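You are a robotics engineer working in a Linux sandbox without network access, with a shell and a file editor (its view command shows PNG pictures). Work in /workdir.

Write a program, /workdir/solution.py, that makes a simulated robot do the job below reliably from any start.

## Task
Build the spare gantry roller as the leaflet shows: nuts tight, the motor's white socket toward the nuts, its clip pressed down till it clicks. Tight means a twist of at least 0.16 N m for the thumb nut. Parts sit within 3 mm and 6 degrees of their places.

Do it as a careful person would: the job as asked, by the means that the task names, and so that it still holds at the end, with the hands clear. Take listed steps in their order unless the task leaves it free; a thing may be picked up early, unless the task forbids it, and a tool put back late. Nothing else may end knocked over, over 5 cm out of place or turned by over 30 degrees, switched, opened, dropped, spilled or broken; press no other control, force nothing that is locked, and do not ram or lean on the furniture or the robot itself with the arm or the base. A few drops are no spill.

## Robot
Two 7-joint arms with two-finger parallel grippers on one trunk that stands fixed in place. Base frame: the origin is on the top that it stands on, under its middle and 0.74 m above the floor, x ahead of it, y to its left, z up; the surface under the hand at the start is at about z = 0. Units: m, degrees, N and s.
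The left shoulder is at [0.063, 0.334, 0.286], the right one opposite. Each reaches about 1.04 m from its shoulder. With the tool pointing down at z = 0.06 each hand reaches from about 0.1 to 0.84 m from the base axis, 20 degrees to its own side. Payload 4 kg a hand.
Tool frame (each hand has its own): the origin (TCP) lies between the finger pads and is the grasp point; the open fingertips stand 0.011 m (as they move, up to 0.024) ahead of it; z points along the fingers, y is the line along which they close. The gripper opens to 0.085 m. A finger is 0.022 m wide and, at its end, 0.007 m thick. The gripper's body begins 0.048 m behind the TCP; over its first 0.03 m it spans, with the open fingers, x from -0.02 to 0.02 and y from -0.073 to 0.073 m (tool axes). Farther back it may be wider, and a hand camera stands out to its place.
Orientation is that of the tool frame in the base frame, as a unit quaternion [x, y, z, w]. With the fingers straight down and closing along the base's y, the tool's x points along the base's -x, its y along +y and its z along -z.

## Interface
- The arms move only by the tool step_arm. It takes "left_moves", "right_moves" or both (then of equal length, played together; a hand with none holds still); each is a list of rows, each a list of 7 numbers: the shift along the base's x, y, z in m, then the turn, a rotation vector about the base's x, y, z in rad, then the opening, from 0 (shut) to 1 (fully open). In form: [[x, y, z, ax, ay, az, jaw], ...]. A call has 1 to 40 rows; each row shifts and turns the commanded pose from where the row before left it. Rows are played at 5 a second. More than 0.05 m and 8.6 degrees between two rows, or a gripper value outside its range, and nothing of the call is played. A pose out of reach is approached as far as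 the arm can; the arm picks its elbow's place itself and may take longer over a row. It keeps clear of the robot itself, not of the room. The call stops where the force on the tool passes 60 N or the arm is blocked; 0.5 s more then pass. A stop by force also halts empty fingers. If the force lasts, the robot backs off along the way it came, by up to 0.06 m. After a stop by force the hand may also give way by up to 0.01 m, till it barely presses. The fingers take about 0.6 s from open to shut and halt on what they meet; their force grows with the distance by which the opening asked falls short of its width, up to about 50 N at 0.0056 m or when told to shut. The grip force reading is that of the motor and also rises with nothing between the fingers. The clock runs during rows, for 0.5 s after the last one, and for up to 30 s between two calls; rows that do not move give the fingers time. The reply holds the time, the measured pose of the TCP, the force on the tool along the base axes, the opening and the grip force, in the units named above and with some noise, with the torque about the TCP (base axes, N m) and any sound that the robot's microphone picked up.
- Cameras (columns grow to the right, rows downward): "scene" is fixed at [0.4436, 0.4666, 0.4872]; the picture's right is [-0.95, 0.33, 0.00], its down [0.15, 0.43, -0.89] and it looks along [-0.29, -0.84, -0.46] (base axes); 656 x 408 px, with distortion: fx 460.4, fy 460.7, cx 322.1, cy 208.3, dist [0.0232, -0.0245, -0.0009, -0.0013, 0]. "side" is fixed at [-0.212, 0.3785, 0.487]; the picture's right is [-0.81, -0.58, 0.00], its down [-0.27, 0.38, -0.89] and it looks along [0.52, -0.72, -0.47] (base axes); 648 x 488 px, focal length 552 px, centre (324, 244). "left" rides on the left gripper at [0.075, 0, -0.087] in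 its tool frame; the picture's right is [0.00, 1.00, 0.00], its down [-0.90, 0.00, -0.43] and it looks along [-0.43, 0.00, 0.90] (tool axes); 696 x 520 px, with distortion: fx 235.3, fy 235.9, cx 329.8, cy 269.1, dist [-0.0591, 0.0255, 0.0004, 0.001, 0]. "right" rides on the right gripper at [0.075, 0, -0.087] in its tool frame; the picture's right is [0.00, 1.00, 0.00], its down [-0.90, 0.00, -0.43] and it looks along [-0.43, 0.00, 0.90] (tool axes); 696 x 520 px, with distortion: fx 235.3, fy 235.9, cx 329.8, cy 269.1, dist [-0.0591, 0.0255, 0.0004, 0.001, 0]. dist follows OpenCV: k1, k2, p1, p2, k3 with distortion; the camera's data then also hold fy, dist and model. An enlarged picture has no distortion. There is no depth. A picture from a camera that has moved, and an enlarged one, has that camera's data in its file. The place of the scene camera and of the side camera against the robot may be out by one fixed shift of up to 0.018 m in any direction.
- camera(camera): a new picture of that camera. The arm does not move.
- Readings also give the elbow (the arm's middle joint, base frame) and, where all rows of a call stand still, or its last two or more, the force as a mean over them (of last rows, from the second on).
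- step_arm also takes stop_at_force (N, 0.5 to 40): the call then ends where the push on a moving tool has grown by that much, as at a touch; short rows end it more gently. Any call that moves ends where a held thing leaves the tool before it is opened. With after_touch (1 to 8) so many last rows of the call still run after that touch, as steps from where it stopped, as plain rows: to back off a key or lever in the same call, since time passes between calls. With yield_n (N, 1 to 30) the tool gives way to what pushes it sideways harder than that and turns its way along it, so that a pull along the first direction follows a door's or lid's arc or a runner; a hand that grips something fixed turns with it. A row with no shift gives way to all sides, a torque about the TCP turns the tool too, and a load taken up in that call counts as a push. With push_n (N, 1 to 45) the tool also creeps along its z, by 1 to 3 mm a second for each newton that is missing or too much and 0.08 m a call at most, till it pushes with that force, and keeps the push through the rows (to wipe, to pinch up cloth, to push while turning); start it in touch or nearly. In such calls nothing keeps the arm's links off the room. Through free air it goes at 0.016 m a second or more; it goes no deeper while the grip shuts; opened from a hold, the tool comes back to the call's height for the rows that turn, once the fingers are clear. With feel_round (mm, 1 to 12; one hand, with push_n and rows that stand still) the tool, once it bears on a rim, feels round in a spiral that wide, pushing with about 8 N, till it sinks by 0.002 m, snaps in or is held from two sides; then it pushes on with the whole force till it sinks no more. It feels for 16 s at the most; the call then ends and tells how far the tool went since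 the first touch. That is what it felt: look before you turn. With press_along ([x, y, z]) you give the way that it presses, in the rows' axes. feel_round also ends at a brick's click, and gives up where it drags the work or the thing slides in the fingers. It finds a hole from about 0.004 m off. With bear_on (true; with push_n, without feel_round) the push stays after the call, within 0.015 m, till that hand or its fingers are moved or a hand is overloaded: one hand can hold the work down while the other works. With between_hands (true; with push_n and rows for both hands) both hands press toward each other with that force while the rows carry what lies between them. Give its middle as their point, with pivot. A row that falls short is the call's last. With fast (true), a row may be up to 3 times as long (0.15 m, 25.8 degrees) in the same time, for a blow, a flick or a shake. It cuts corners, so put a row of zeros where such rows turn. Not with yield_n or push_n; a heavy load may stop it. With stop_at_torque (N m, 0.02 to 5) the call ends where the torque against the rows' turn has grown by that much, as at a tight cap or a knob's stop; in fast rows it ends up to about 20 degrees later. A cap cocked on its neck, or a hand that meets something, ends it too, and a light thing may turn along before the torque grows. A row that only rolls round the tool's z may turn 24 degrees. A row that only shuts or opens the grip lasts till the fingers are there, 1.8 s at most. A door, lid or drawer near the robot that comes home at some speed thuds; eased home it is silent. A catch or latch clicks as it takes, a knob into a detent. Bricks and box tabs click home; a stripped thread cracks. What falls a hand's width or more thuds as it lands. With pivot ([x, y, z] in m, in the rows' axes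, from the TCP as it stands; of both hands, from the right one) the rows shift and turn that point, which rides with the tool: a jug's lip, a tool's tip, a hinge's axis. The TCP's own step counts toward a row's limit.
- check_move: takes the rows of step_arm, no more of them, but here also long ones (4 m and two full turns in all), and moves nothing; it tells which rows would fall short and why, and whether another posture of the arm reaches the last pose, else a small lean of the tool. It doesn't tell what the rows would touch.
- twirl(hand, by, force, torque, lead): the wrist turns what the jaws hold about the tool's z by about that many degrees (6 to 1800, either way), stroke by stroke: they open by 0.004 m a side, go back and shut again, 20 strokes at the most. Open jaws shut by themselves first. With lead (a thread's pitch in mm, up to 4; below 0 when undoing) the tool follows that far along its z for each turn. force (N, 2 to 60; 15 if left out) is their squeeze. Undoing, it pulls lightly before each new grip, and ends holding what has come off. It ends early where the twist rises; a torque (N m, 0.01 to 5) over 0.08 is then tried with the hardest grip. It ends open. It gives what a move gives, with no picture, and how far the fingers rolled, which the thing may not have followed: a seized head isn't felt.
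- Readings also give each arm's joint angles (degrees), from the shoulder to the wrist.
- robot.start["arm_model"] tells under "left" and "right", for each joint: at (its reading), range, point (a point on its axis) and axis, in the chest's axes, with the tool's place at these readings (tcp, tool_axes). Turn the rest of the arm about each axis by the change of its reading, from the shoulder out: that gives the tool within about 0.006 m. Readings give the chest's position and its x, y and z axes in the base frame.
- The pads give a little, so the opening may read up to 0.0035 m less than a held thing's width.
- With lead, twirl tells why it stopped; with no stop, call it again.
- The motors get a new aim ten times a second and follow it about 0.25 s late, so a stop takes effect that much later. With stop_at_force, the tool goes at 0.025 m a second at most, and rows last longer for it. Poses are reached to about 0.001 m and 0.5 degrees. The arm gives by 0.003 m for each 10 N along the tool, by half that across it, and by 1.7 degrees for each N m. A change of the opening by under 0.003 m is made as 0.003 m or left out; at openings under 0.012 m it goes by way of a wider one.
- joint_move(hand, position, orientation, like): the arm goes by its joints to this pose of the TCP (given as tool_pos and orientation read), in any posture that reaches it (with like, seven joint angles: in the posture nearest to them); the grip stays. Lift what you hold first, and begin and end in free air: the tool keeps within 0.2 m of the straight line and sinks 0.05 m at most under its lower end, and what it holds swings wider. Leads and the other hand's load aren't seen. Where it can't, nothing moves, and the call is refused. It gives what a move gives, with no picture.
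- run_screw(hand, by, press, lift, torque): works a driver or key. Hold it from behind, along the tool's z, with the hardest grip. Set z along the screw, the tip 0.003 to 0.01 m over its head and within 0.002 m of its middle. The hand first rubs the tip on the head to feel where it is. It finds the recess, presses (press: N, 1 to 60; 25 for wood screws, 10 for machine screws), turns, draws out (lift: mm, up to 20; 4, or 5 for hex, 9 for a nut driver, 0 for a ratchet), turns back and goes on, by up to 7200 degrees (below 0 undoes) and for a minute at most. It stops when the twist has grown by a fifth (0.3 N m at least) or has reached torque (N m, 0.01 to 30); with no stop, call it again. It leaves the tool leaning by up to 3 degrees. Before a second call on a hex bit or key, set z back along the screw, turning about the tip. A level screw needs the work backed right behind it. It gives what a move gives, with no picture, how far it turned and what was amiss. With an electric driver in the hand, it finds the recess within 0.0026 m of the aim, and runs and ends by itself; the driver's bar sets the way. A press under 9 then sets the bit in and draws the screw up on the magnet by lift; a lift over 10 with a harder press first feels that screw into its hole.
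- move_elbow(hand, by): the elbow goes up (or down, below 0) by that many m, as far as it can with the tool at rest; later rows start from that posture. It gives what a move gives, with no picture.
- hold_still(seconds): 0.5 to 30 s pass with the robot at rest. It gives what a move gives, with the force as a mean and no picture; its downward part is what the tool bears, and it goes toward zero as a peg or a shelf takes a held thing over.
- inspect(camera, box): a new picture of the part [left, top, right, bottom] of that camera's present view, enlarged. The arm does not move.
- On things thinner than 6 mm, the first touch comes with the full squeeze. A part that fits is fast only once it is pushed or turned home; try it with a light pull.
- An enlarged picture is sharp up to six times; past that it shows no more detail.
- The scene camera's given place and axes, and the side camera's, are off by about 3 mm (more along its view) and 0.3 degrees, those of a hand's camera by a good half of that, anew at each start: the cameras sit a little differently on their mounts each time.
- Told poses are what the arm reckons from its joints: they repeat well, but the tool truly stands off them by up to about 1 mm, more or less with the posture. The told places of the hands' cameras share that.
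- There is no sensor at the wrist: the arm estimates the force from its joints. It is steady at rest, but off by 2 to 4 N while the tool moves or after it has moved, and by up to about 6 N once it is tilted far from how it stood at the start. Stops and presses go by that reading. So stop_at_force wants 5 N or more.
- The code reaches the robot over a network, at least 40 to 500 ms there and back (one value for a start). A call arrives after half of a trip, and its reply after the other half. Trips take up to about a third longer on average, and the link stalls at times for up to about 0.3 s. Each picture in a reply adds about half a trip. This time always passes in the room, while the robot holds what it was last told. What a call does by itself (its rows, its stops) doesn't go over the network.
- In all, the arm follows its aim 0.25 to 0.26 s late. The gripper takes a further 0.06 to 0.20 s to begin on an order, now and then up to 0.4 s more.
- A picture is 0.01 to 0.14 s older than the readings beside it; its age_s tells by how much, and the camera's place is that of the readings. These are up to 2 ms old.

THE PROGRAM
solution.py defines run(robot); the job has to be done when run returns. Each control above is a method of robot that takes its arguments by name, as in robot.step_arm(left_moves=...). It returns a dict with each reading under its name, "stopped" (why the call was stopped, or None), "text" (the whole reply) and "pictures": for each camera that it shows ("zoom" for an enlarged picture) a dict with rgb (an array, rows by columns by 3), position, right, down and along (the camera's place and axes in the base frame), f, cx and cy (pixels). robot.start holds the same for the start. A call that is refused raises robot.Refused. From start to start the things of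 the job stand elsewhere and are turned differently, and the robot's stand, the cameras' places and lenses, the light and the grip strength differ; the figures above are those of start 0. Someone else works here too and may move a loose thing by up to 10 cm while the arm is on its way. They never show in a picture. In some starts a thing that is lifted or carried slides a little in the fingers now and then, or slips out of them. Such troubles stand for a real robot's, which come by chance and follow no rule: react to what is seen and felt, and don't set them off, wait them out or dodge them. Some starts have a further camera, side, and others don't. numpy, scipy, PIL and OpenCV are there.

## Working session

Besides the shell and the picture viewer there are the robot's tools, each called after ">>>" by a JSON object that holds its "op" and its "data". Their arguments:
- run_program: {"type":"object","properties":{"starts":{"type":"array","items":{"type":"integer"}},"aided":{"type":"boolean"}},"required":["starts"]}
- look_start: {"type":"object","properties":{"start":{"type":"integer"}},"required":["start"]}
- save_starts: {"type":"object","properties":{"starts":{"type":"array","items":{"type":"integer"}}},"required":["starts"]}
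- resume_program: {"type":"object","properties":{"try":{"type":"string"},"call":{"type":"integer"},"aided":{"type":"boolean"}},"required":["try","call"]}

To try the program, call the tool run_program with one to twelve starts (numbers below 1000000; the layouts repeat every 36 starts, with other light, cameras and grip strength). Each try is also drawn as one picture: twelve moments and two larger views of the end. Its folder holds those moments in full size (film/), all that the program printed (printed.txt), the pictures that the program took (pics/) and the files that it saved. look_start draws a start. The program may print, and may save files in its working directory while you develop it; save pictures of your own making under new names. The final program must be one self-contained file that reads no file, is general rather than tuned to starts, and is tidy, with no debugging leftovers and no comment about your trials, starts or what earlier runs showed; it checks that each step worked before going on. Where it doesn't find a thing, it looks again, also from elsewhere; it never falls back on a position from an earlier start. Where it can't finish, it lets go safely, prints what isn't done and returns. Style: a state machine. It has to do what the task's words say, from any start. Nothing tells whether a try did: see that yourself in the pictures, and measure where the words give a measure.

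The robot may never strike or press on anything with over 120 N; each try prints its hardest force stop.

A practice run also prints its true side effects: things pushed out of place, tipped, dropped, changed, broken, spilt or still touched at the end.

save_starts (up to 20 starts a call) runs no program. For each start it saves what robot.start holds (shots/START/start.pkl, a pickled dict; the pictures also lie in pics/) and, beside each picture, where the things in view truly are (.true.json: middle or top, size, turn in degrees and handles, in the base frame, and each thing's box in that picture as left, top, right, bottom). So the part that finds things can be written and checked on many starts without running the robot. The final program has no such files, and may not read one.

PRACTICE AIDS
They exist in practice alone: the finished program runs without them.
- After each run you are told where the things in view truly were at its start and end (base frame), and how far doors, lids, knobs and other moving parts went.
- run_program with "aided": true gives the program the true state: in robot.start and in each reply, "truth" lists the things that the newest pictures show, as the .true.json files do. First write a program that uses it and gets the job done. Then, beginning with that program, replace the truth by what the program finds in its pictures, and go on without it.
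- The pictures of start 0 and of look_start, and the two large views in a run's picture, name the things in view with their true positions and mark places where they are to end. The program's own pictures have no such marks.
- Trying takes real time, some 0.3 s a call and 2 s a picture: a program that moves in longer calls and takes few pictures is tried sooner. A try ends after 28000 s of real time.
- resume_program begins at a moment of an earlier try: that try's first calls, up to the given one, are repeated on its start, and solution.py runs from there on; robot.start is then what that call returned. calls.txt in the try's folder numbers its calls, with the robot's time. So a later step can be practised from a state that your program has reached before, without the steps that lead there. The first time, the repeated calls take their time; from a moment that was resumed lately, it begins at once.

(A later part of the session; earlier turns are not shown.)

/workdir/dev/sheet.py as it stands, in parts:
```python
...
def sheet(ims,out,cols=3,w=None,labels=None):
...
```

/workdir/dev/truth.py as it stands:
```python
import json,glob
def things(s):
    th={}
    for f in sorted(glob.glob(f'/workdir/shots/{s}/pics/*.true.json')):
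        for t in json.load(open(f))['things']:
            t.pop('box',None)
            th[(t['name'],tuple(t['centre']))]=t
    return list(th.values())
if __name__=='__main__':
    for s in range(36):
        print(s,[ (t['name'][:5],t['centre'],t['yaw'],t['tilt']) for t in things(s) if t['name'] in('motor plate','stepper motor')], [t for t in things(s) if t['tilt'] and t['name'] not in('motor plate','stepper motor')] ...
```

View /workdir/view/a.png

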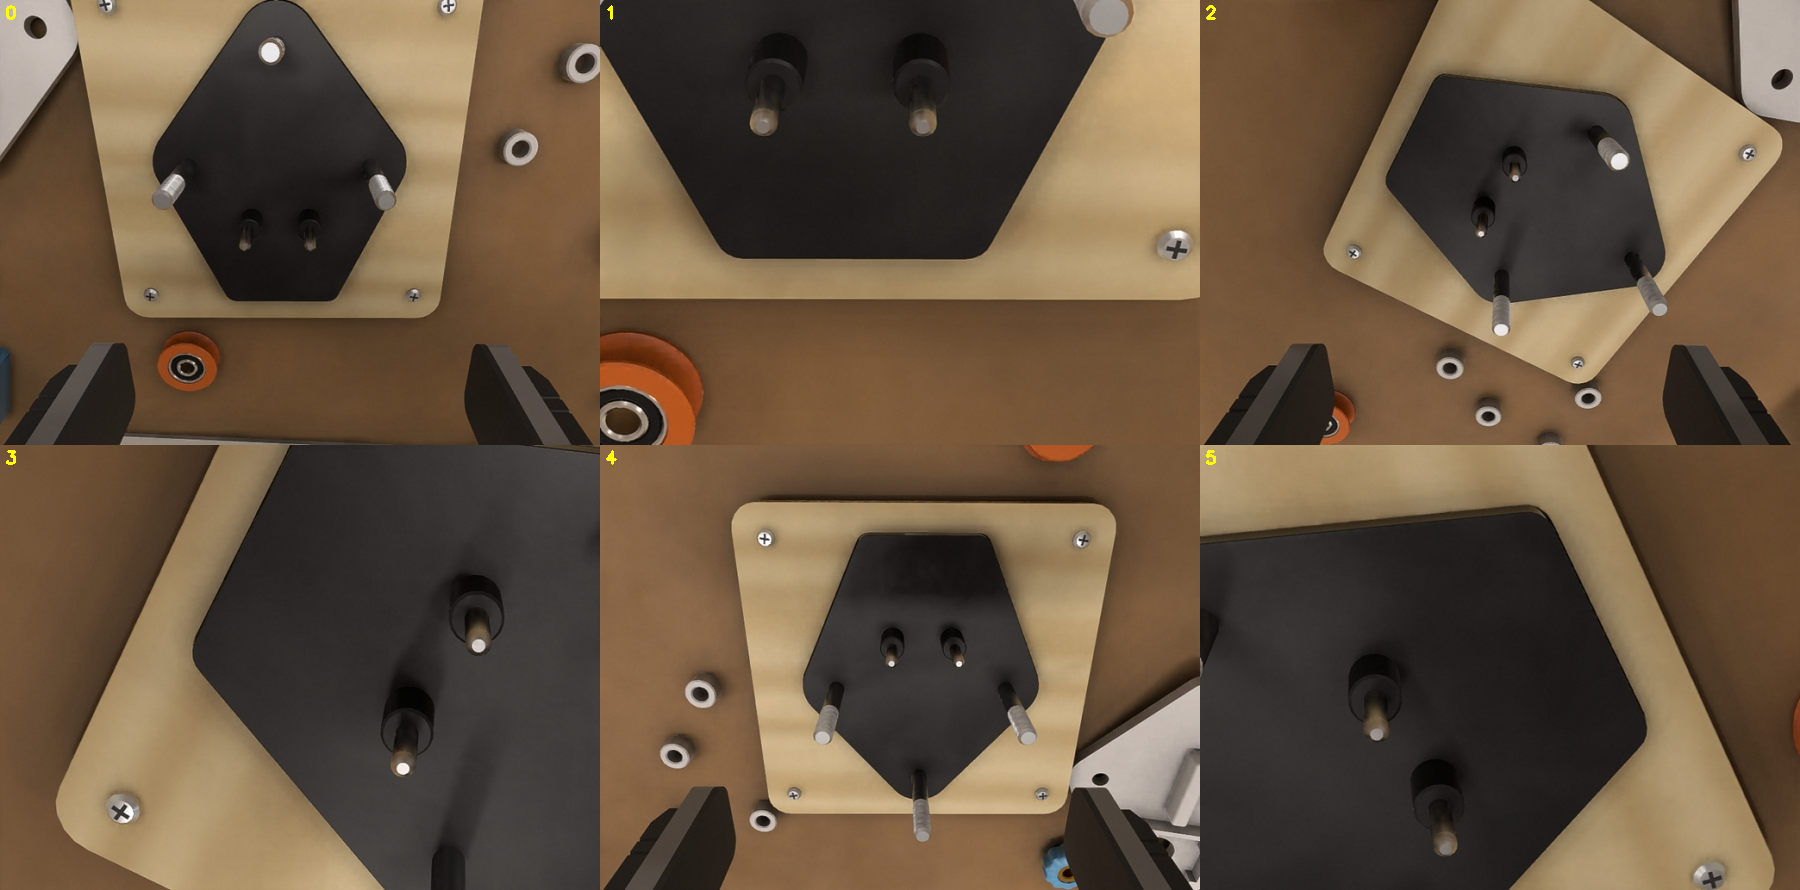

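View /workdir/view/b.png

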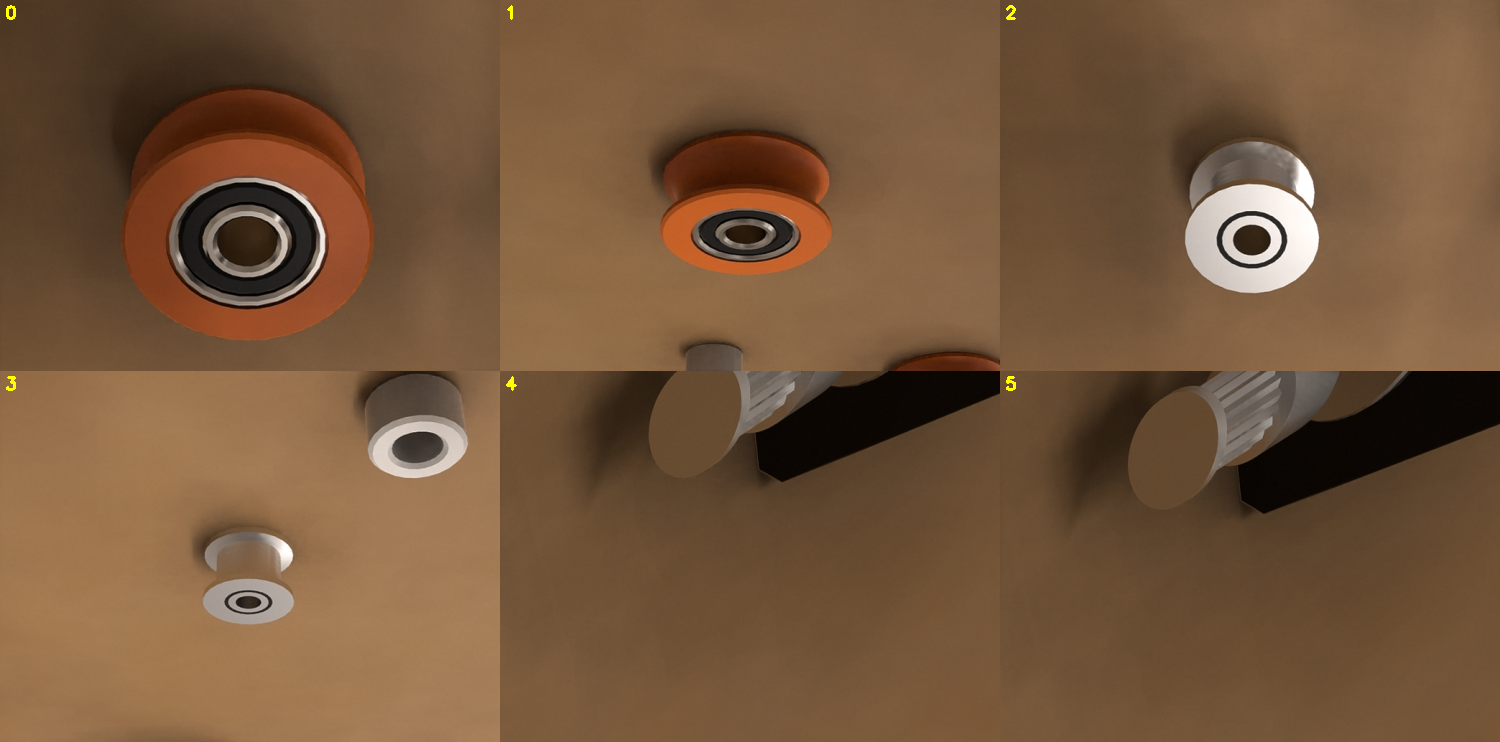

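View /workdir/view/c.png

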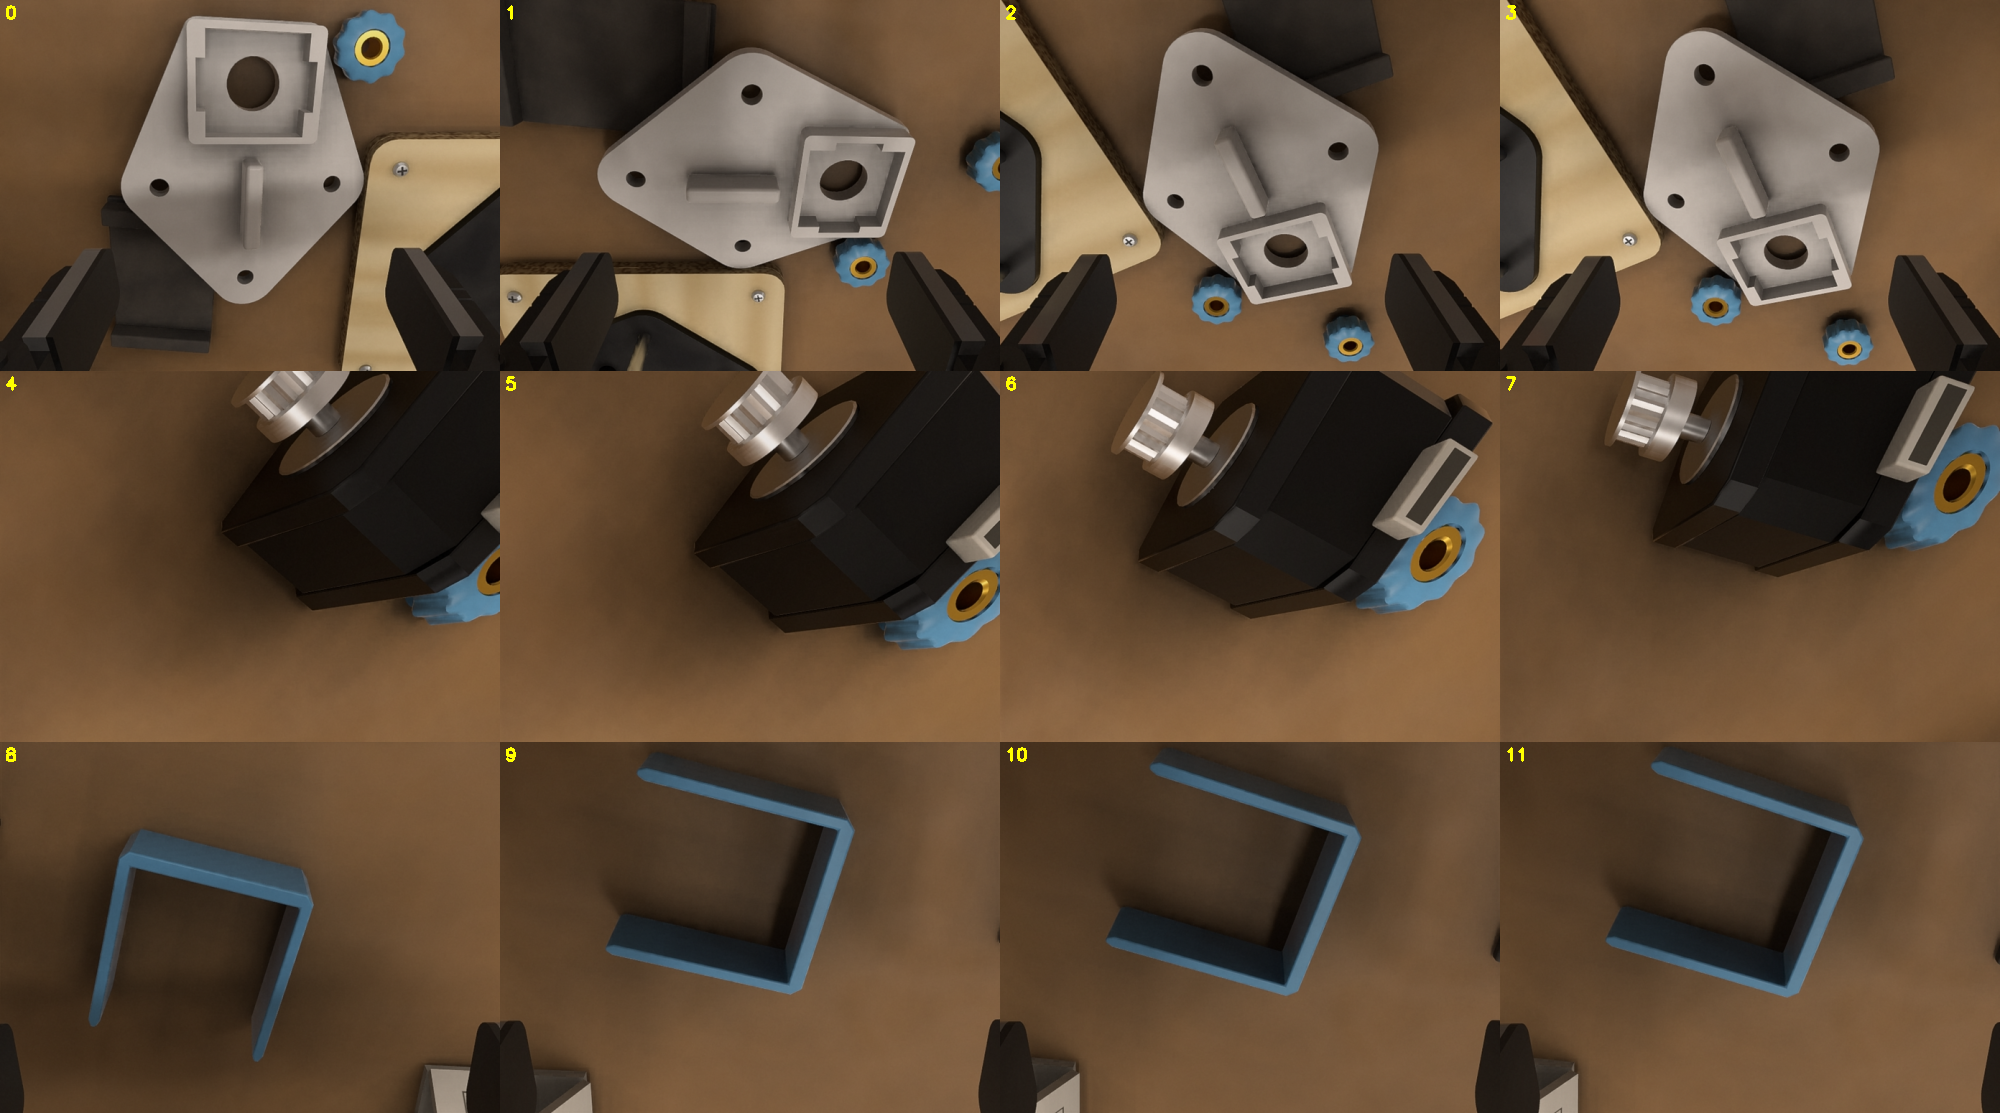

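```bash
cd /workdir; python3 - <<'E'
t=open('runs/004_start7/log.txt').read().split('##')
import re
for c in t[38:]:
    if 'inspect' in c[:12]: continue
    L=[l for l in c.split('\n') if not l.startswith(('left_','chest','right_f','right_wr','right_g','right_el','right_ori','time','right_mean'))]
    print(' | '.join(L)[:520])
E
```

```text
 step_arm {} real 1.2 | right_tool_pos: [0.35, -0.4496, 0.3003] | right_joint angles: [-89.7, 28.6, -96.7, 104.4, 28.8, 80.5, 166.8] | left joints allow a turn about the tool's z of: [200.0, -310.0] | ERR [ 0.     -0.0007  0.0002] [-0.1006 -0.3283 -0.3395] | 
 step_arm {} real 1.1 | right_tool_pos: [0.3501, -0.4495, 0.3002] | right_joint angles: [-89.7, 28.6, -96.8, 104.5, 28.8, 80.4, 166.8] | left joints allow a turn about the tool's z of: [180.0, -350.0] | ERR [0.0003 0.0008 0.0002] [0.     0.1621 0.    ] | 
 step_arm {} real 1.4 | right_tool_pos: [0.3501, -0.4495, 0.3002] | right_joint angles: [-89.7, 28.6, -96.7, 104.4, 28.8, 80.5, 166.8] | left joints allow a turn about the tool's z of: [70.0, -270.0] | ERR [-0.0006  0.0001 -0.0004] [-0.0809 -0.0811  0.0811] | 
 step_arm {} real 2.0 | right_tool_pos: [0.2178, -0.1726, 0.0991] | right_joint angles: [-1.1, 23.8, -58.2, 141.5, 40.4, 32.1, 89.3] | right joints allow a turn about the tool's z of: [360.0, -150.0] | ERR [-0.0002  0.0004 -0.0009] [-0.1146  0.     -0.1146] | 
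 step_arm {} real 2.1 | right_tool_pos: [0.2182, -0.1725, 0.1006] | right_joint angles: [-11.6, 41.5, -83.0, 141.0, 57.9, 50.4, 155.8] | right joints allow a turn about the tool's z of: [360.0, -60.0] | ERR [0.0002 0.0005 0.0006] [0.1621 0.3242 0.1621] | 
 step_arm {} real 1.8 | right_tool_pos: [0.2169, -0.1723, 0.1009] | right_joint angles: [10.4, 94.1, -131.5, 142.1, 58.0, 117.5, 175.6] | right hand out of reach, approached as far as the arm can: row 9 (row 9: joint 6, 7 at its end (1 is at the shoulder); short by 0.001 m and 3.0 degrees) | right joints allow a turn about the tool's z of: [360.0, 0.0] | ERR [-0.0011  0.0007  0.0009] [  0.4623  -0.     -25.5423] | 
 step_arm {} real 0.7 | right_tool_pos: [0.2148, -0.173, 0.101] | right_joint angles: [11.1, 93.4, -131.1, 142.6, 57.7, 117.0, 175.2] | right hand out of reach, approached as far as the arm can: row 1 (row 1: joint 6, 7 at its end (1 is at the shoulder); short by 0.002 m and 7.0 degrees) | right joints allow a turn about the tool's z of: [360.0, 0.0] | ERR [-0.0032  0.      0.001 ] [   0.7704   -0.1926 -114.5962] | 
 step_arm {} real 0.7 | right_tool_pos: [0.2151, -0.1742, 0.101] | right_joint angles: [11.0, 93.5, -131.3, 142.7, 57.5, 117.1, 175.6] | right hand out of reach, approached as far as the arm can: row 1 (row 1: joint 6, 7 at its end (1 is at the shoulder); short by 0.013 m and 7.0 degrees) | right joints allow a turn about the tool's z of: [360.0, 0.0] | ERR [-0.0569  0.1978  0.001 ] [   0.7693   -0.1923 -114.236 ] | 
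 step_arm {} real 0.9 | right_tool_pos: [0.2146, -0.1822, 0.101] | right_joint angles: [10.7, 93.7, -132.8, 143.7, 55.8, 117.5, 175.4] | right hand out of reach, approached as far as the arm can: row 2 (row 2: joint 4, 6, 7 at its end (1 is at the shoulder); short by 0.008 m and 1.0 degrees) | right joints allow a turn about the tool's z of: [360.0, 0.0] | ERR [-0.0574  0.1898  0.001 ] [  0.3463  -0.5771 -23.3165] | 
 step_arm {} real 1.0 | right_tool_pos: [0.224, -0.2069, 0.1009] | right_joint angles: [0.8, 89.8, -129.2, 144.9, 56.6, 111.5, 175.6] | right hand out of reach, approached as far as the arm can: row 3 (row 3: joint 4, 7 at its end (1 is at the shoulder); short by 0.014 m and 4.0 degrees) | right joints allow a turn about the tool's z of: [360.0, 0.0] | ERR [-0.048   0.1651  0.0009] [-0.0845 -0.5917 57.7311] | 
 step_arm {} real 0.7 | right_tool_pos: [0.228, -0.2142, 0.1005] | right_joint angles: [-5.7, 84.8, -123.4, 144.9, 59.3, 104.4, 175.1] | right hand out of reach, approached as far as the arm can: row 2 (row 2: joint 4, 7 at its end (1 is at the shoulder); short by 0.009 m and 8.0 degrees) | right joints allow a turn about the tool's z of: [360.0, 0.0] | ERR [-0.044   0.1578  0.0005] [ -0.5954  -0.1488 139.6116] | 
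 step_arm {} real 2.7 | right_tool_pos: [0.4107, -0.2118, 0.081] | right_joint angles: [-26.7, 78.2, -97.4, 117.2, 75.9, 91.1, 88.6] | right joints allow a turn about the tool's z of: [360.0, -90.0] | ERR [ 0.0007 -0.0018  0.001 ] [0.     0.2292 0.    ] | 
 step_arm {} real 2.0 | right_tool_pos: [0.4086, -0.2099, 0.0796] | right_joint angles: [-24.6, 86.2, -105.2, 117.8, 79.4, 101.4, 175.2] | right joints allow a turn about the tool's z of: [360.0, 0.0] | ERR [-0.0014  0.0001 -0.0004] [ 0.162 -0.     0.081] | 
 step_arm {} real 0.8 | right_tool_pos: [0.4088, -0.2094, 0.0794] | right_joint angles: [-19.6, 97.3, -117.4, 118.0, 83.6, 117.3, 175.4] | right hand out of reach, approached as far as the arm can: row 1 (row 1: joint 6, 7 at its end (1 is at the shoulder); short by 0.001 m and 4.0 degrees) | right joints allow a turn about the tool's z of: [360.0, 0.0] | ERR [-0.0012  0.0006 -0.0006] [  0.2524   0.1262 -86.4352] | 
 step_arm {} real 0.9 | right_tool_pos: [0.4077, -0.2094, 0.0798] | right_joint angles: [-19.5, 97.3, -117.4, 118.2, 83.4, 117.3, 175.6] | right hand out of reach, approached as far as the arm can: row 1 (row 1: joint 6, 7 at its end (1 is at the shoulder); short by 0.001 m and 7.0 degrees) | right joints allow a turn about the tool's z of: [360.0, 0.0] | ERR [-0.0023  0.0006 -0.0002] [   0.2489    0.4978 -175.8649] | 
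 step_arm {} real 0.7 | right_tool_pos: [0.4061, -0.2092, 0.0795] | right_joint angles: [-19.5, 97.2, -117.4, 118.5, 83.3, 117.2, 175.3] | right hand out of reach, approached as far as the arm can: row 1 (row 1: joint 6, 7 at its end (1 is at the shoulder); short by 0.012 m and 8.0 degrees) | right joints allow a turn about the tool's z of: [360.0, 0.0] | ERR [ 0.1851  0.2098 -0.0205] [   0.2489    0.4978 -175.8649] | 
 step_arm {} real 0.7 | right_tool_pos: [0.4032, -0.2118, 0.0805] | right_joint angles: [-19.7, 97.0, -117.5, 119.6, 83.0, 117.2, 175.3] | right hand out of reach, approached as far as the arm can: row 1 (row 1: joint 6, 7 at its end (1 is at the shoulder); short by 0.005 m and 2.0 degrees) | right joints allow a turn about the tool's z of: [360.0, 0.0] | ERR [ 0.1822  0.2072 -0.0195] [  0.7549  -0.3775 -85.0547] | 
 step_arm {} real 1.9 | right_tool_pos: [0.3324, -0.2891, 0.0883] | right_joint angles: [-36.4, 85.4, -111.9, 134.2, 71.6, 102.1, 173.4] | right joints allow a turn about the tool's z of: [360.0, 0.0] | the right forearm leant on something, up to 58 N | hardest press of base, trunk or arm so far: 56 N | stops so far: 1 | stopped in row 10 (right hand): the arm was blocked (forearm on something outside); the commanded pose is now the measured one | ERR [ 0.1114  0.1299 -0.0117] [ 0.1621 -0.4864  3.9722] | 
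 step_arm {} real 0.9 | right_tool_pos: [0.3288, -0.283, 0.0853] | right_joint angles: [-37.1, 82.4, -108.3, 134.0, 71.4, 97.0, 175.4] | right joints allow a turn about the tool's z of: [360.0, -10.0] | the right forearm leant on something, up to 59 N | hardest press of base, trunk or arm so far: 56 N | stops so far: 2 | stopped in row 2 (right hand): the arm was blocked (forearm on something outside); the commanded pose is now the measured one | ERR [ 0.1078  0.136  -0.0147] [ 0.6439 -0.1288 94.7811] | 
```

```bash
cd /workdir
cat > dev/cam0.py <<'E'
import numpy as np, cv2, pickle
def start(s): return pickle.load(open(f'/workdir/shots/{s}/start.pkl','rb'))
def axes(p):
    A=np.array([p['right'],p['down'],p['along']]); u,_,v=np.linalg.svd(A); return u@v
def proj(p,P):
    q=(np.atleast_2d(P)-p['position'])@axes(p).T
    x,y=q[:,0]/q[:,2],q[:,1]/q[:,2]
    if 'dist' in p:
        k1,k2,p1,p2,k3=p['dist']; r2=x*x+y*y; k=1+k1*r2+k2*r2*r2
        x,y=x*k+2*p1*x*y+p2*(r2+2*x*x),y*k+p1*(r2+2*y*y)+2*p2*x*y
    uv=np.c_[p['cx']+p['f']*x,p['cy']+p.get('fy',p['f'])*y]
    uv[q[:,2]<=0.01]=-1e5
    return uv
def ray(p,uv):
    uv=np.atleast_2d(np.array(uv,float))
    K=np.array([[p['f'],0,p['cx']],[0,p.get('fy',p['f']),p['cy']],[0,0,1]])
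    xy=cv2.undistortPoints(uv[:,None],K,np.array(p.get('dist',np.zeros(5)),float))[:,0]
    d=np.c_[xy,np.ones(len(xy))]@axes(p); return d/np.linalg.norm(d,axis=1)[:,None]
def onz(p,uv,z=0):
    d=ray(p,uv); return p['position']+d*((z-p['position'][2])/d[:,2])[:,None]
def tri(obs):
    A=0;b=0
    for p,uv in obs:
        d=ray(p,uv)[0]; M=np.eye(3)-np.outer(d,d); A=A+M; b=b+M@p['position']
    P=np.linalg.solve(A,b); return P,[float(np.round(np.linalg.norm(proj(p,P)[0]-uv),1)) for p,uv in obs]
def ortho(p,x0,x1,y0,y1,z,res):
    X,Y=np.meshgrid(np.arange(x1,x0,-res),np.arange(y1,y0,-res),indexing='ij')
    uv=proj(p,np.c_[X.ravel(),Y.ravel(),np.full(X.size,z)]).reshape(*X.shape,2).astype(np.float32)
    return cv2.remap(p['rgb'],uv[...,0],uv[...,1],cv2.INTER_LINEAR)
E
python3 - <<'E'
import sys; sys.path.insert(0,'dev')
from cam0 import *; from sheet import *
np.set_printoptions(precision=3, suppress=True, linewidth=200)
ims=[]
for s in range(36):
    d=start(s); 
    print(s,d['pictures']['scene']['position'],d['pictures']['side']['position'],[ (round(d['pictures'][h]['f']),d['pictures'][h]['rgb'].shape[:2]) for h in('left','right')],np.array(d['left_joint angles']).round(),np.array(d['right_joint angles']).round())
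sheet([start(s)['pictures']['side']['rgb'] for s in range(1,13)],'view/a.png',4,w=480,labels=list(range(1,13)))
E
```

```text
0 [0.444 0.467 0.487] [-0.212  0.379  0.487] [(235, (520, 696)), (235, (520, 696))] [ 33.  46. -15.  36.  11.  98. 138.] [   0.   23.   42.   78.  -15.   84. -140.]
1 [0.22  0.803 0.459] [-0.052 -0.01   1.069] [(235, (520, 696)), (235, (520, 696))] [ -9.  19. -43.  92.  13.  74. 143.] [ -2.  20. -41.  80.  13.  85. 141.]
2 [0.158 0.844 0.767] [-0.277  1.291  0.442] [(235, (520, 696)), (235, (520, 696))] [   6.   16.   43.   83.  -11.   85. -143.] [ 49.  38.   5.  53.  -3.  90. 135.]
3 [0.595 0.536 0.799] [-0.2    0.482  0.883] [(235, (520, 696)), (235, (520, 696))] [ 16.  36. -26.  59.  15.  88. 142.] [114. -41.  76. 102.  39.  90. 138.]
4 [0.177 0.851 0.408] [-0.032  0.214  1.067] [(235, (520, 696)), (235, (520, 696))] [-41.  31. -89.  96.  31.  84. 128.] [ 21.  22. -18.  72.   7.  87. 142.]
5 [-0.004 -0.071  1.047] [0.228 0.816 0.339] [(235, (520, 696)), (235, (520, 696))] [ 11.  36. -29.  69.  17.  80. 141.] [-45.  39. -88.  94.  39.  86. 135.]
6 [0.297 0.692 0.607] [-0.129  0.331  0.884] [(235, (520, 696)), (235, (520, 696))] [ 16.  36. -25.  60.  14.  87. 142.] [-50.  41. -92.  97.  41.  86. 134.]
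7 [-0.094  0.002  0.967] [0.554 0.706 0.39 ] [(235, (520, 696)), (235, (520, 696))] [ -4.  19. -41.  85.  12.  81. 143.] [-23.  32. -63.  81.  28.  84. 141.]
8 [-0.069  0.333  0.942] [0.277 0.789 0.361] [(235, (520, 696)), (235, (520, 696))] [ -0.  15. -28.  94.   7.  73. 151.] [  3.  24. -37.  90.  15.  71. 138.]
9 [0.261 0.7   0.7  ] [-0.275  0.465  0.81 ] [(235, (520, 696)), (235, (520, 696))] [ -0.  20. -38.  87.  12.  78. 142.] [-47.  33. -86.  87.  33.  90. 142.]
10 [0.36  0.748 0.32 ] [-0.036 -0.088  1.095] [(235, (520, 696)), (235, (520, 696))] [ 40.  47.   2.  38.  -2.  95. 141.] [ -15.   28.   25.   83.  -12.   72. -138.]
11 [0.387 0.115 1.056] [-0.464  0.766  0.792] [(235, (520, 696)), (235, (520, 696))] [-38.  25. -67.  86.  23.  84. 151.] [-19.  31. -55.  85.  26.  77. 142.]
12 [0.351 0.672 0.692] [-0.194  1.112  0.45 ] [(235, (520, 696)), (235, (520, 696))] [ -3.  21. -38.  95.  14.  68. 142.] [-27.  32. -66.  83.  29.  84. 142.]
13 [0.415 0.662 0.722] [-0.087  0.197  1.067] [(235, (520, 696)), (235, (520, 696))] [ 13.  26. -28.  88.  13.  69. 138.] [123. -30.  76.  97.  29.  90. 132.]
14 [-0.137 -0.191  0.992] [0.476 0.761 0.379] [(235, (520, 696)), (235, (520, 696))] [135. -43.  90.  97.  43.  85. 130.] [ -3.  21. -40.  93.  14.  71. 140.]
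15 [-0.119 -0.127  1.058] [0.334 0.836 0.331] [(235, (520, 696)), (235, (520, 696))] [ -3.  15. -33.  90.   8.  77. 149.] [ -4.  19. -40.  88.  13.  77. 142.]
16 [-0.105  0.294  0.735] [0.395 0.518 0.319] [(235, (520, 696)), (235, (520, 696))] [ 53.  23.   7.  70.  -3.  87. 134.] [  14.   13.   48.  100.  -10.   72. -144.]
17 [-0.113 -0.046  1.057] [-0.399  0.856  0.363] [(235, (520, 696)), (235, (520, 696))] [  -8.   26.   31.   87.  -14.   71. -139.] [ 52.  25.   4.  71.  -2.  84. 131.]
18 [-0.042 -0.006  1.083] [0.    1.02  0.398] [(235, (520, 696)), (235, (520, 696))] [  40.    9.   69.   97.   -8.   80. -149.] [ 44.  23.  -3.  89.   1.  68. 133.]
19 [-0.068  0.357  0.792] [0.361 0.881 0.641] [(235, (520, 696)), (235, (520, 696))] [ 28.  42. -16.  48.  10.  91. 140.] [ -18.   26.   24.   85.  -11.   71. -136.]
20 [ 0.023 -0.066  1.076] [-0.594  0.779  1.344] [(235, (520, 696)), (235, (520, 696))] [ -3.  21. -40.  91.  14.  74. 141.] [-10.  18. -45.  88.  13.  79. 143.]
21 [0.143 0.773 0.654] [0.551 1.486 0.801] [(235, (520, 696)), (235, (520, 696))] [ -5.  13. -33.  89.   7.  80. 151.] [ 13.  27. -28.  87.  13.  70. 136.]
22 [0.487 0.831 1.065] [-0.204  1.133  0.478] [(235, (520, 696)), (235, (520, 696))] [ 30.  13. -12.  85.   3.  82. 137.] [-43.  31. -81.  84.  31.  90. 144.]
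23 [-0.025 -0.077  1.033] [0.189 0.794 0.476] [(235, (520, 696)), (235, (520, 696))] [ 10.  25. -30.  86.  13.  73. 138.] [-44.  36. -85.  89.  36.  88. 139.]
24 [-0.034  0.069  1.121] [-0.033  1.03   0.326] [(235, (520, 696)), (235, (520, 696))] [119. -33.  71. 102.  31.  90. 129.] [ 20.  26. -22.  82.  10.  74. 138.]
25 [0.365 0.61  0.387] [-0.739  1.026  0.556] [(235, (520, 696)), (235, (520, 696))] [ 50.  37.  10.  49.  -6.  95. 138.] [ -35.   24.   10.   84.   -4.   73. -135.]
26 [ 0.003 -0.095  1.104] [0.245 0.856 0.534] [(235, (520, 696)), (235, (520, 696))] [ -4.  34. -42.  81.  22.  74. 141.] [-30.  29. -66.  81.  26.  86. 146.]
27 [-0.198  0.302  0.884] [0.421 0.771 0.383] [(235, (520, 696)), (235, (520, 696))] [ 25.  39. -18.  46.  11.  96. 142.] [108. -40.  74. 104.  38.  89. 140.]
28 [-0.125 -0.2    1.019] [0.361 0.585 0.421] [(235, (520, 696)), (235, (520, 696))] [ 44.  24.  -7.  82.   3.  74. 129.] [  11.   16.   39.  102.  -11.   66. -149.]
29 [ 0.065 -0.059  1.063] [0.398 0.725 0.531] [(235, (520, 696)), (235, (520, 696))] [ 16.  34. -24.  55.  13.  93. 144.] [  27.   25.   52.   94.  -21.   71. -150.]
30 [0.225 0.866 0.676] [0.42  1.618 0.824] [(235, (520, 696)), (235, (520, 696))] [  30.   22.   67.   92.  -20.   79. -140.] [ 50.  27.   0.  79.  -0.  74. 130.]
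31 [-0.051  0.163  0.942] [0.396 0.515 0.463] [(235, (520, 696)), (235, (520, 696))] [ 35.  25. -17.  87.   8.  69. 126.] [ -21.   26.   20.   85.  -10.   70. -138.]
32 [-0.163 -0.107  1.02 ] [0.243 0.574 0.421] [(235, (520, 696)), (235, (520, 696))] [ 52.  25.   2.  69.  -1.  86. 130.] [ -14.    2.   19.   96.   -1.   82. -147.]
33 [-0.205 -0.38   0.9  ] [0.499 0.771 0.486] [(235, (520, 696)), (235, (520, 696))] [ -3.  16. -34.  91.   9.  76. 148.] [-17.  32. -54.  83.  26.  79. 142.]
34 [0.284 0.766 0.528] [-0.024  0.227  1.013] [(235, (520, 696)), (235, (520, 696))] [ -3.  20. -39.  92.  13.  72. 142.] [-37.  36. -80.  87.  35.  86. 137.]
35 [-0.059  0.279  0.795] [0.573 0.753 0.593] [(235, (520, 696)), (235, (520, 696))] [ 39.  50.  -8.  29.   6. 101. 137.] [   3.   21.   40.   80.  -13.   84. -143.]
```

View /workdir/view/a.png

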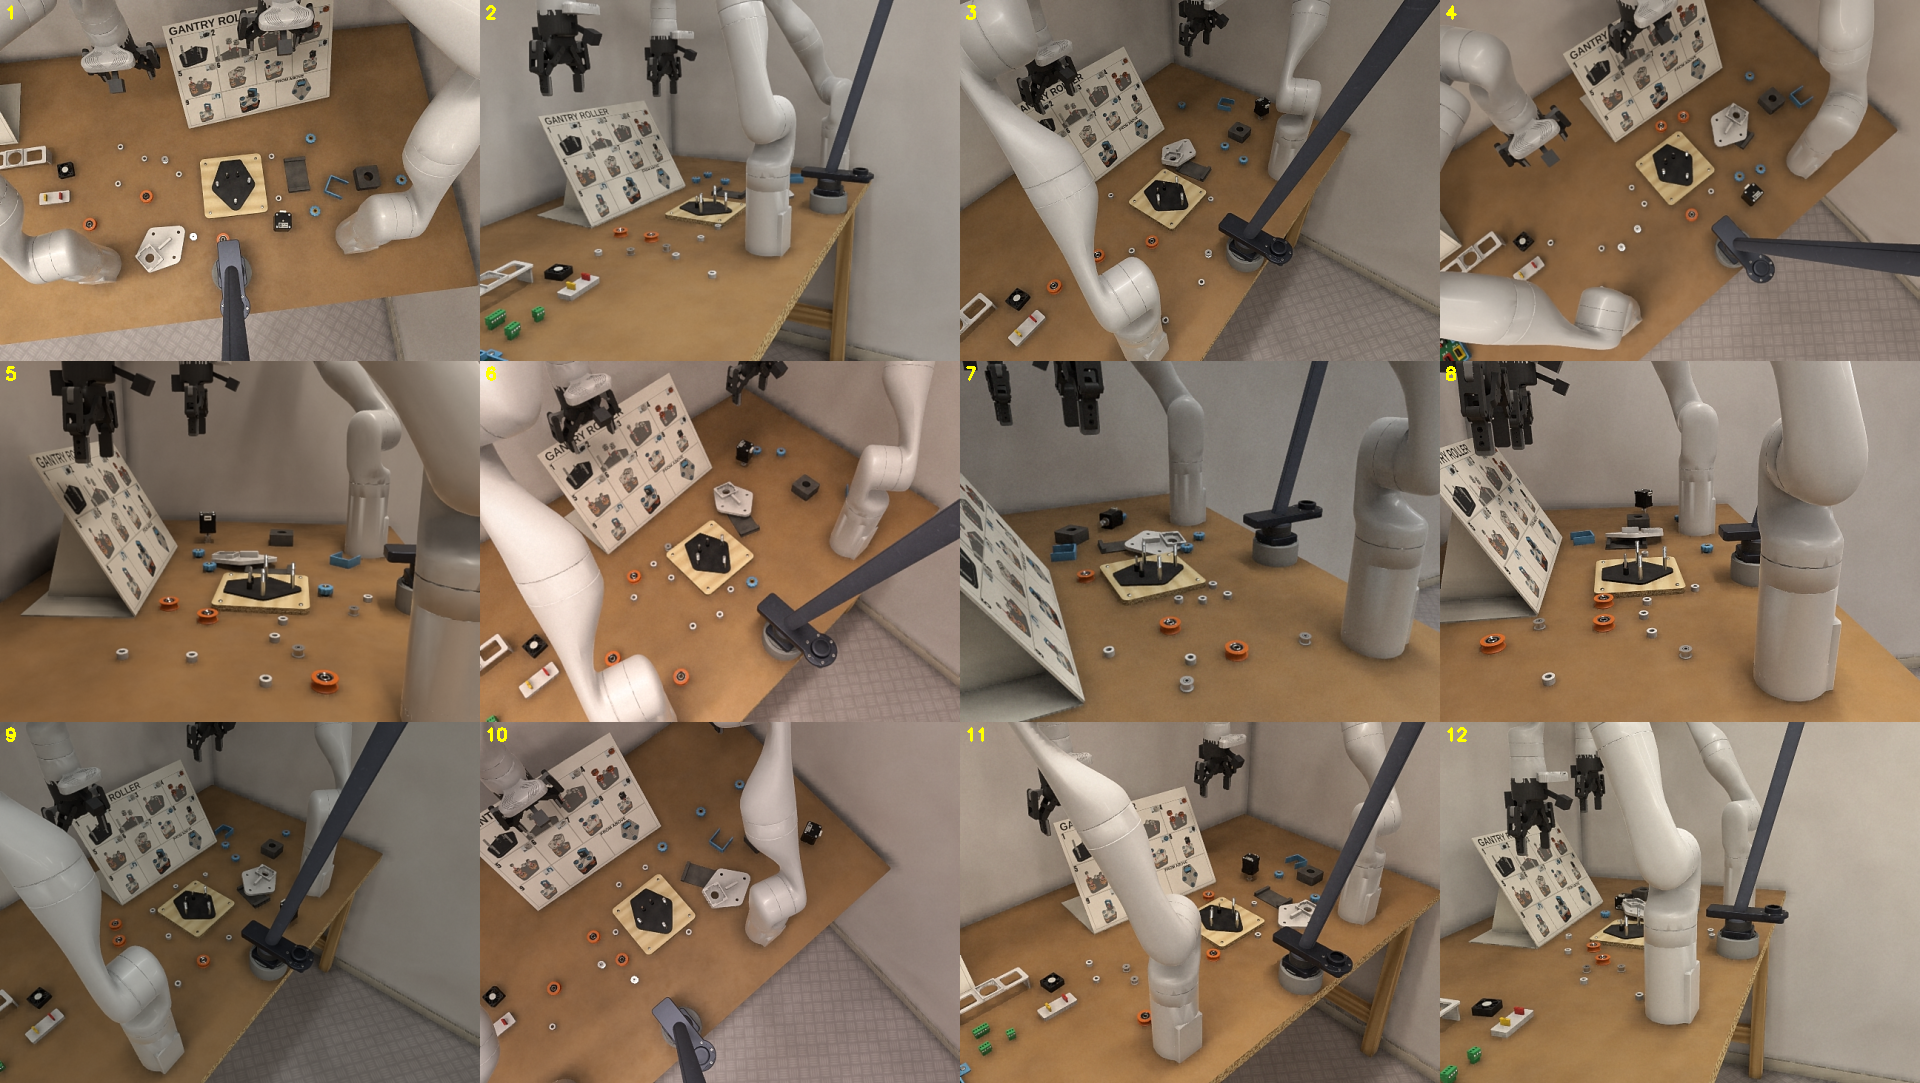

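```bash
cd /workdir; cat > dev/m1.py <<'E'
import sys; sys.path.insert(0,'dev')
from cam0 import *; from sheet import *
np.set_printoptions(precision=4, suppress=True, linewidth=200)
S=pickle.load(open('runs/004_start7/shots.pkl','rb'))
k=S[0]['rgb'].shape[1]/600; print(S[0]['rgb'].shape,k)
def T(name,*o):
    P,e=tri([(S[i],np.array(uv)*k) for i,uv in o]); print(name,P,e); return P
b0=T('apex bolt',(0,(270,51)),(4,(459,310)),(6,(322,835-445)))
b1=T('boltR',(0,(162,198)),(4,(419,160)),(6,(428,737-445)))
b2=T('boltL',(0,(386,200)),(4,(301,329)),(6,(222,737-445)))
p1=T('pinR',(1,(163,124)),(5,(478,645-445)),(6,(359,663-445)))
p2=T('pinL',(1,(323,124)),(5,(402,768-445)),(6,(291,663-445)))
s1=T('screw farL',(0,(413,295)),(4,(153,252)),(6,(165,538-445)))
s2=T('screw farR',(0,(150,295)),(6,(482,540-445)))
s3=T('screw nearR',(0,(106,4)),(4,(549,153)),(6,(442,794-445)))
s4=T('screw nearL',(0,(449,5)),(4,(378,363)),(6,(193,794-445)))
T('corner',(1,(385,255)),(6,(260,535-445)))
for s in S[:12:2]:
    p,R=s['tool']; print(R.T@(s['position']-p), (axes(s)@R).ravel())
ims=[ortho(S[i],0.18,0.40,-0.13,0.09,0.016,0.0004) for i in (0,2,4,6,8,10)]
sheet(ims,'view/a.png',3)
E
python3 dev/m1.py
```

```text
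(517, 696, 3) 1.16
apex bolt [ 0.2327 -0.0295  0.0731] [5.2, 2.1, 2.0]
boltR [ 0.281  -0.07    0.0723] [3.5, 2.2, 1.5]
boltL [0.2819 0.01   0.0731] [3.6, 1.3, 2.2]
pinR [ 0.3065 -0.0433  0.0582] [7.0, 4.0, 1.4]
pinL [ 0.3067 -0.0166  0.0582] [7.6, 3.8, 1.7]
screw farL [0.3499 0.0363 0.024 ] [2.7, 1.6, 2.1]
screw farR [ 0.3487 -0.0974  0.0239] [2.2, 2.6]
screw nearR [ 0.2177 -0.0964  0.0236] [3.3, 0.8, 1.9]
screw nearL [0.2183 0.0376 0.023 ] [1.5, 0.1, 1.2]
corner [ 0.351  -0.0036  0.0257] [3.1, 1.5]
[ 0.0758 -0.0008 -0.0879] [-0.003   1.      0.0002 -0.9012 -0.0026 -0.4334 -0.4334 -0.0014  0.9012]
[ 0.0758  0.0001 -0.0876] [-0.0023  1.      0.0016 -0.9029 -0.0014 -0.4299 -0.4299 -0.0024  0.9029]
[ 0.0755  0.0005 -0.0876] [ 0.0006  1.      0.0005 -0.9029  0.0007 -0.4299 -0.4299 -0.0002  0.9029]
[ 0.075   0.0006 -0.0875] [-0.0005  1.      0.0006 -0.9034 -0.0002 -0.4287 -0.4287 -0.0007  0.9034]
[ 0.0744 -0.0003 -0.0874] [-0.0013  1.     -0.0018 -0.9032 -0.0019 -0.4292 -0.4292  0.0011  0.9032]
[ 0.0747 -0.0007 -0.0876] [-0.0013  1.     -0.0025 -0.9029 -0.0023 -0.4299 -0.43    0.0017  0.9029]
```

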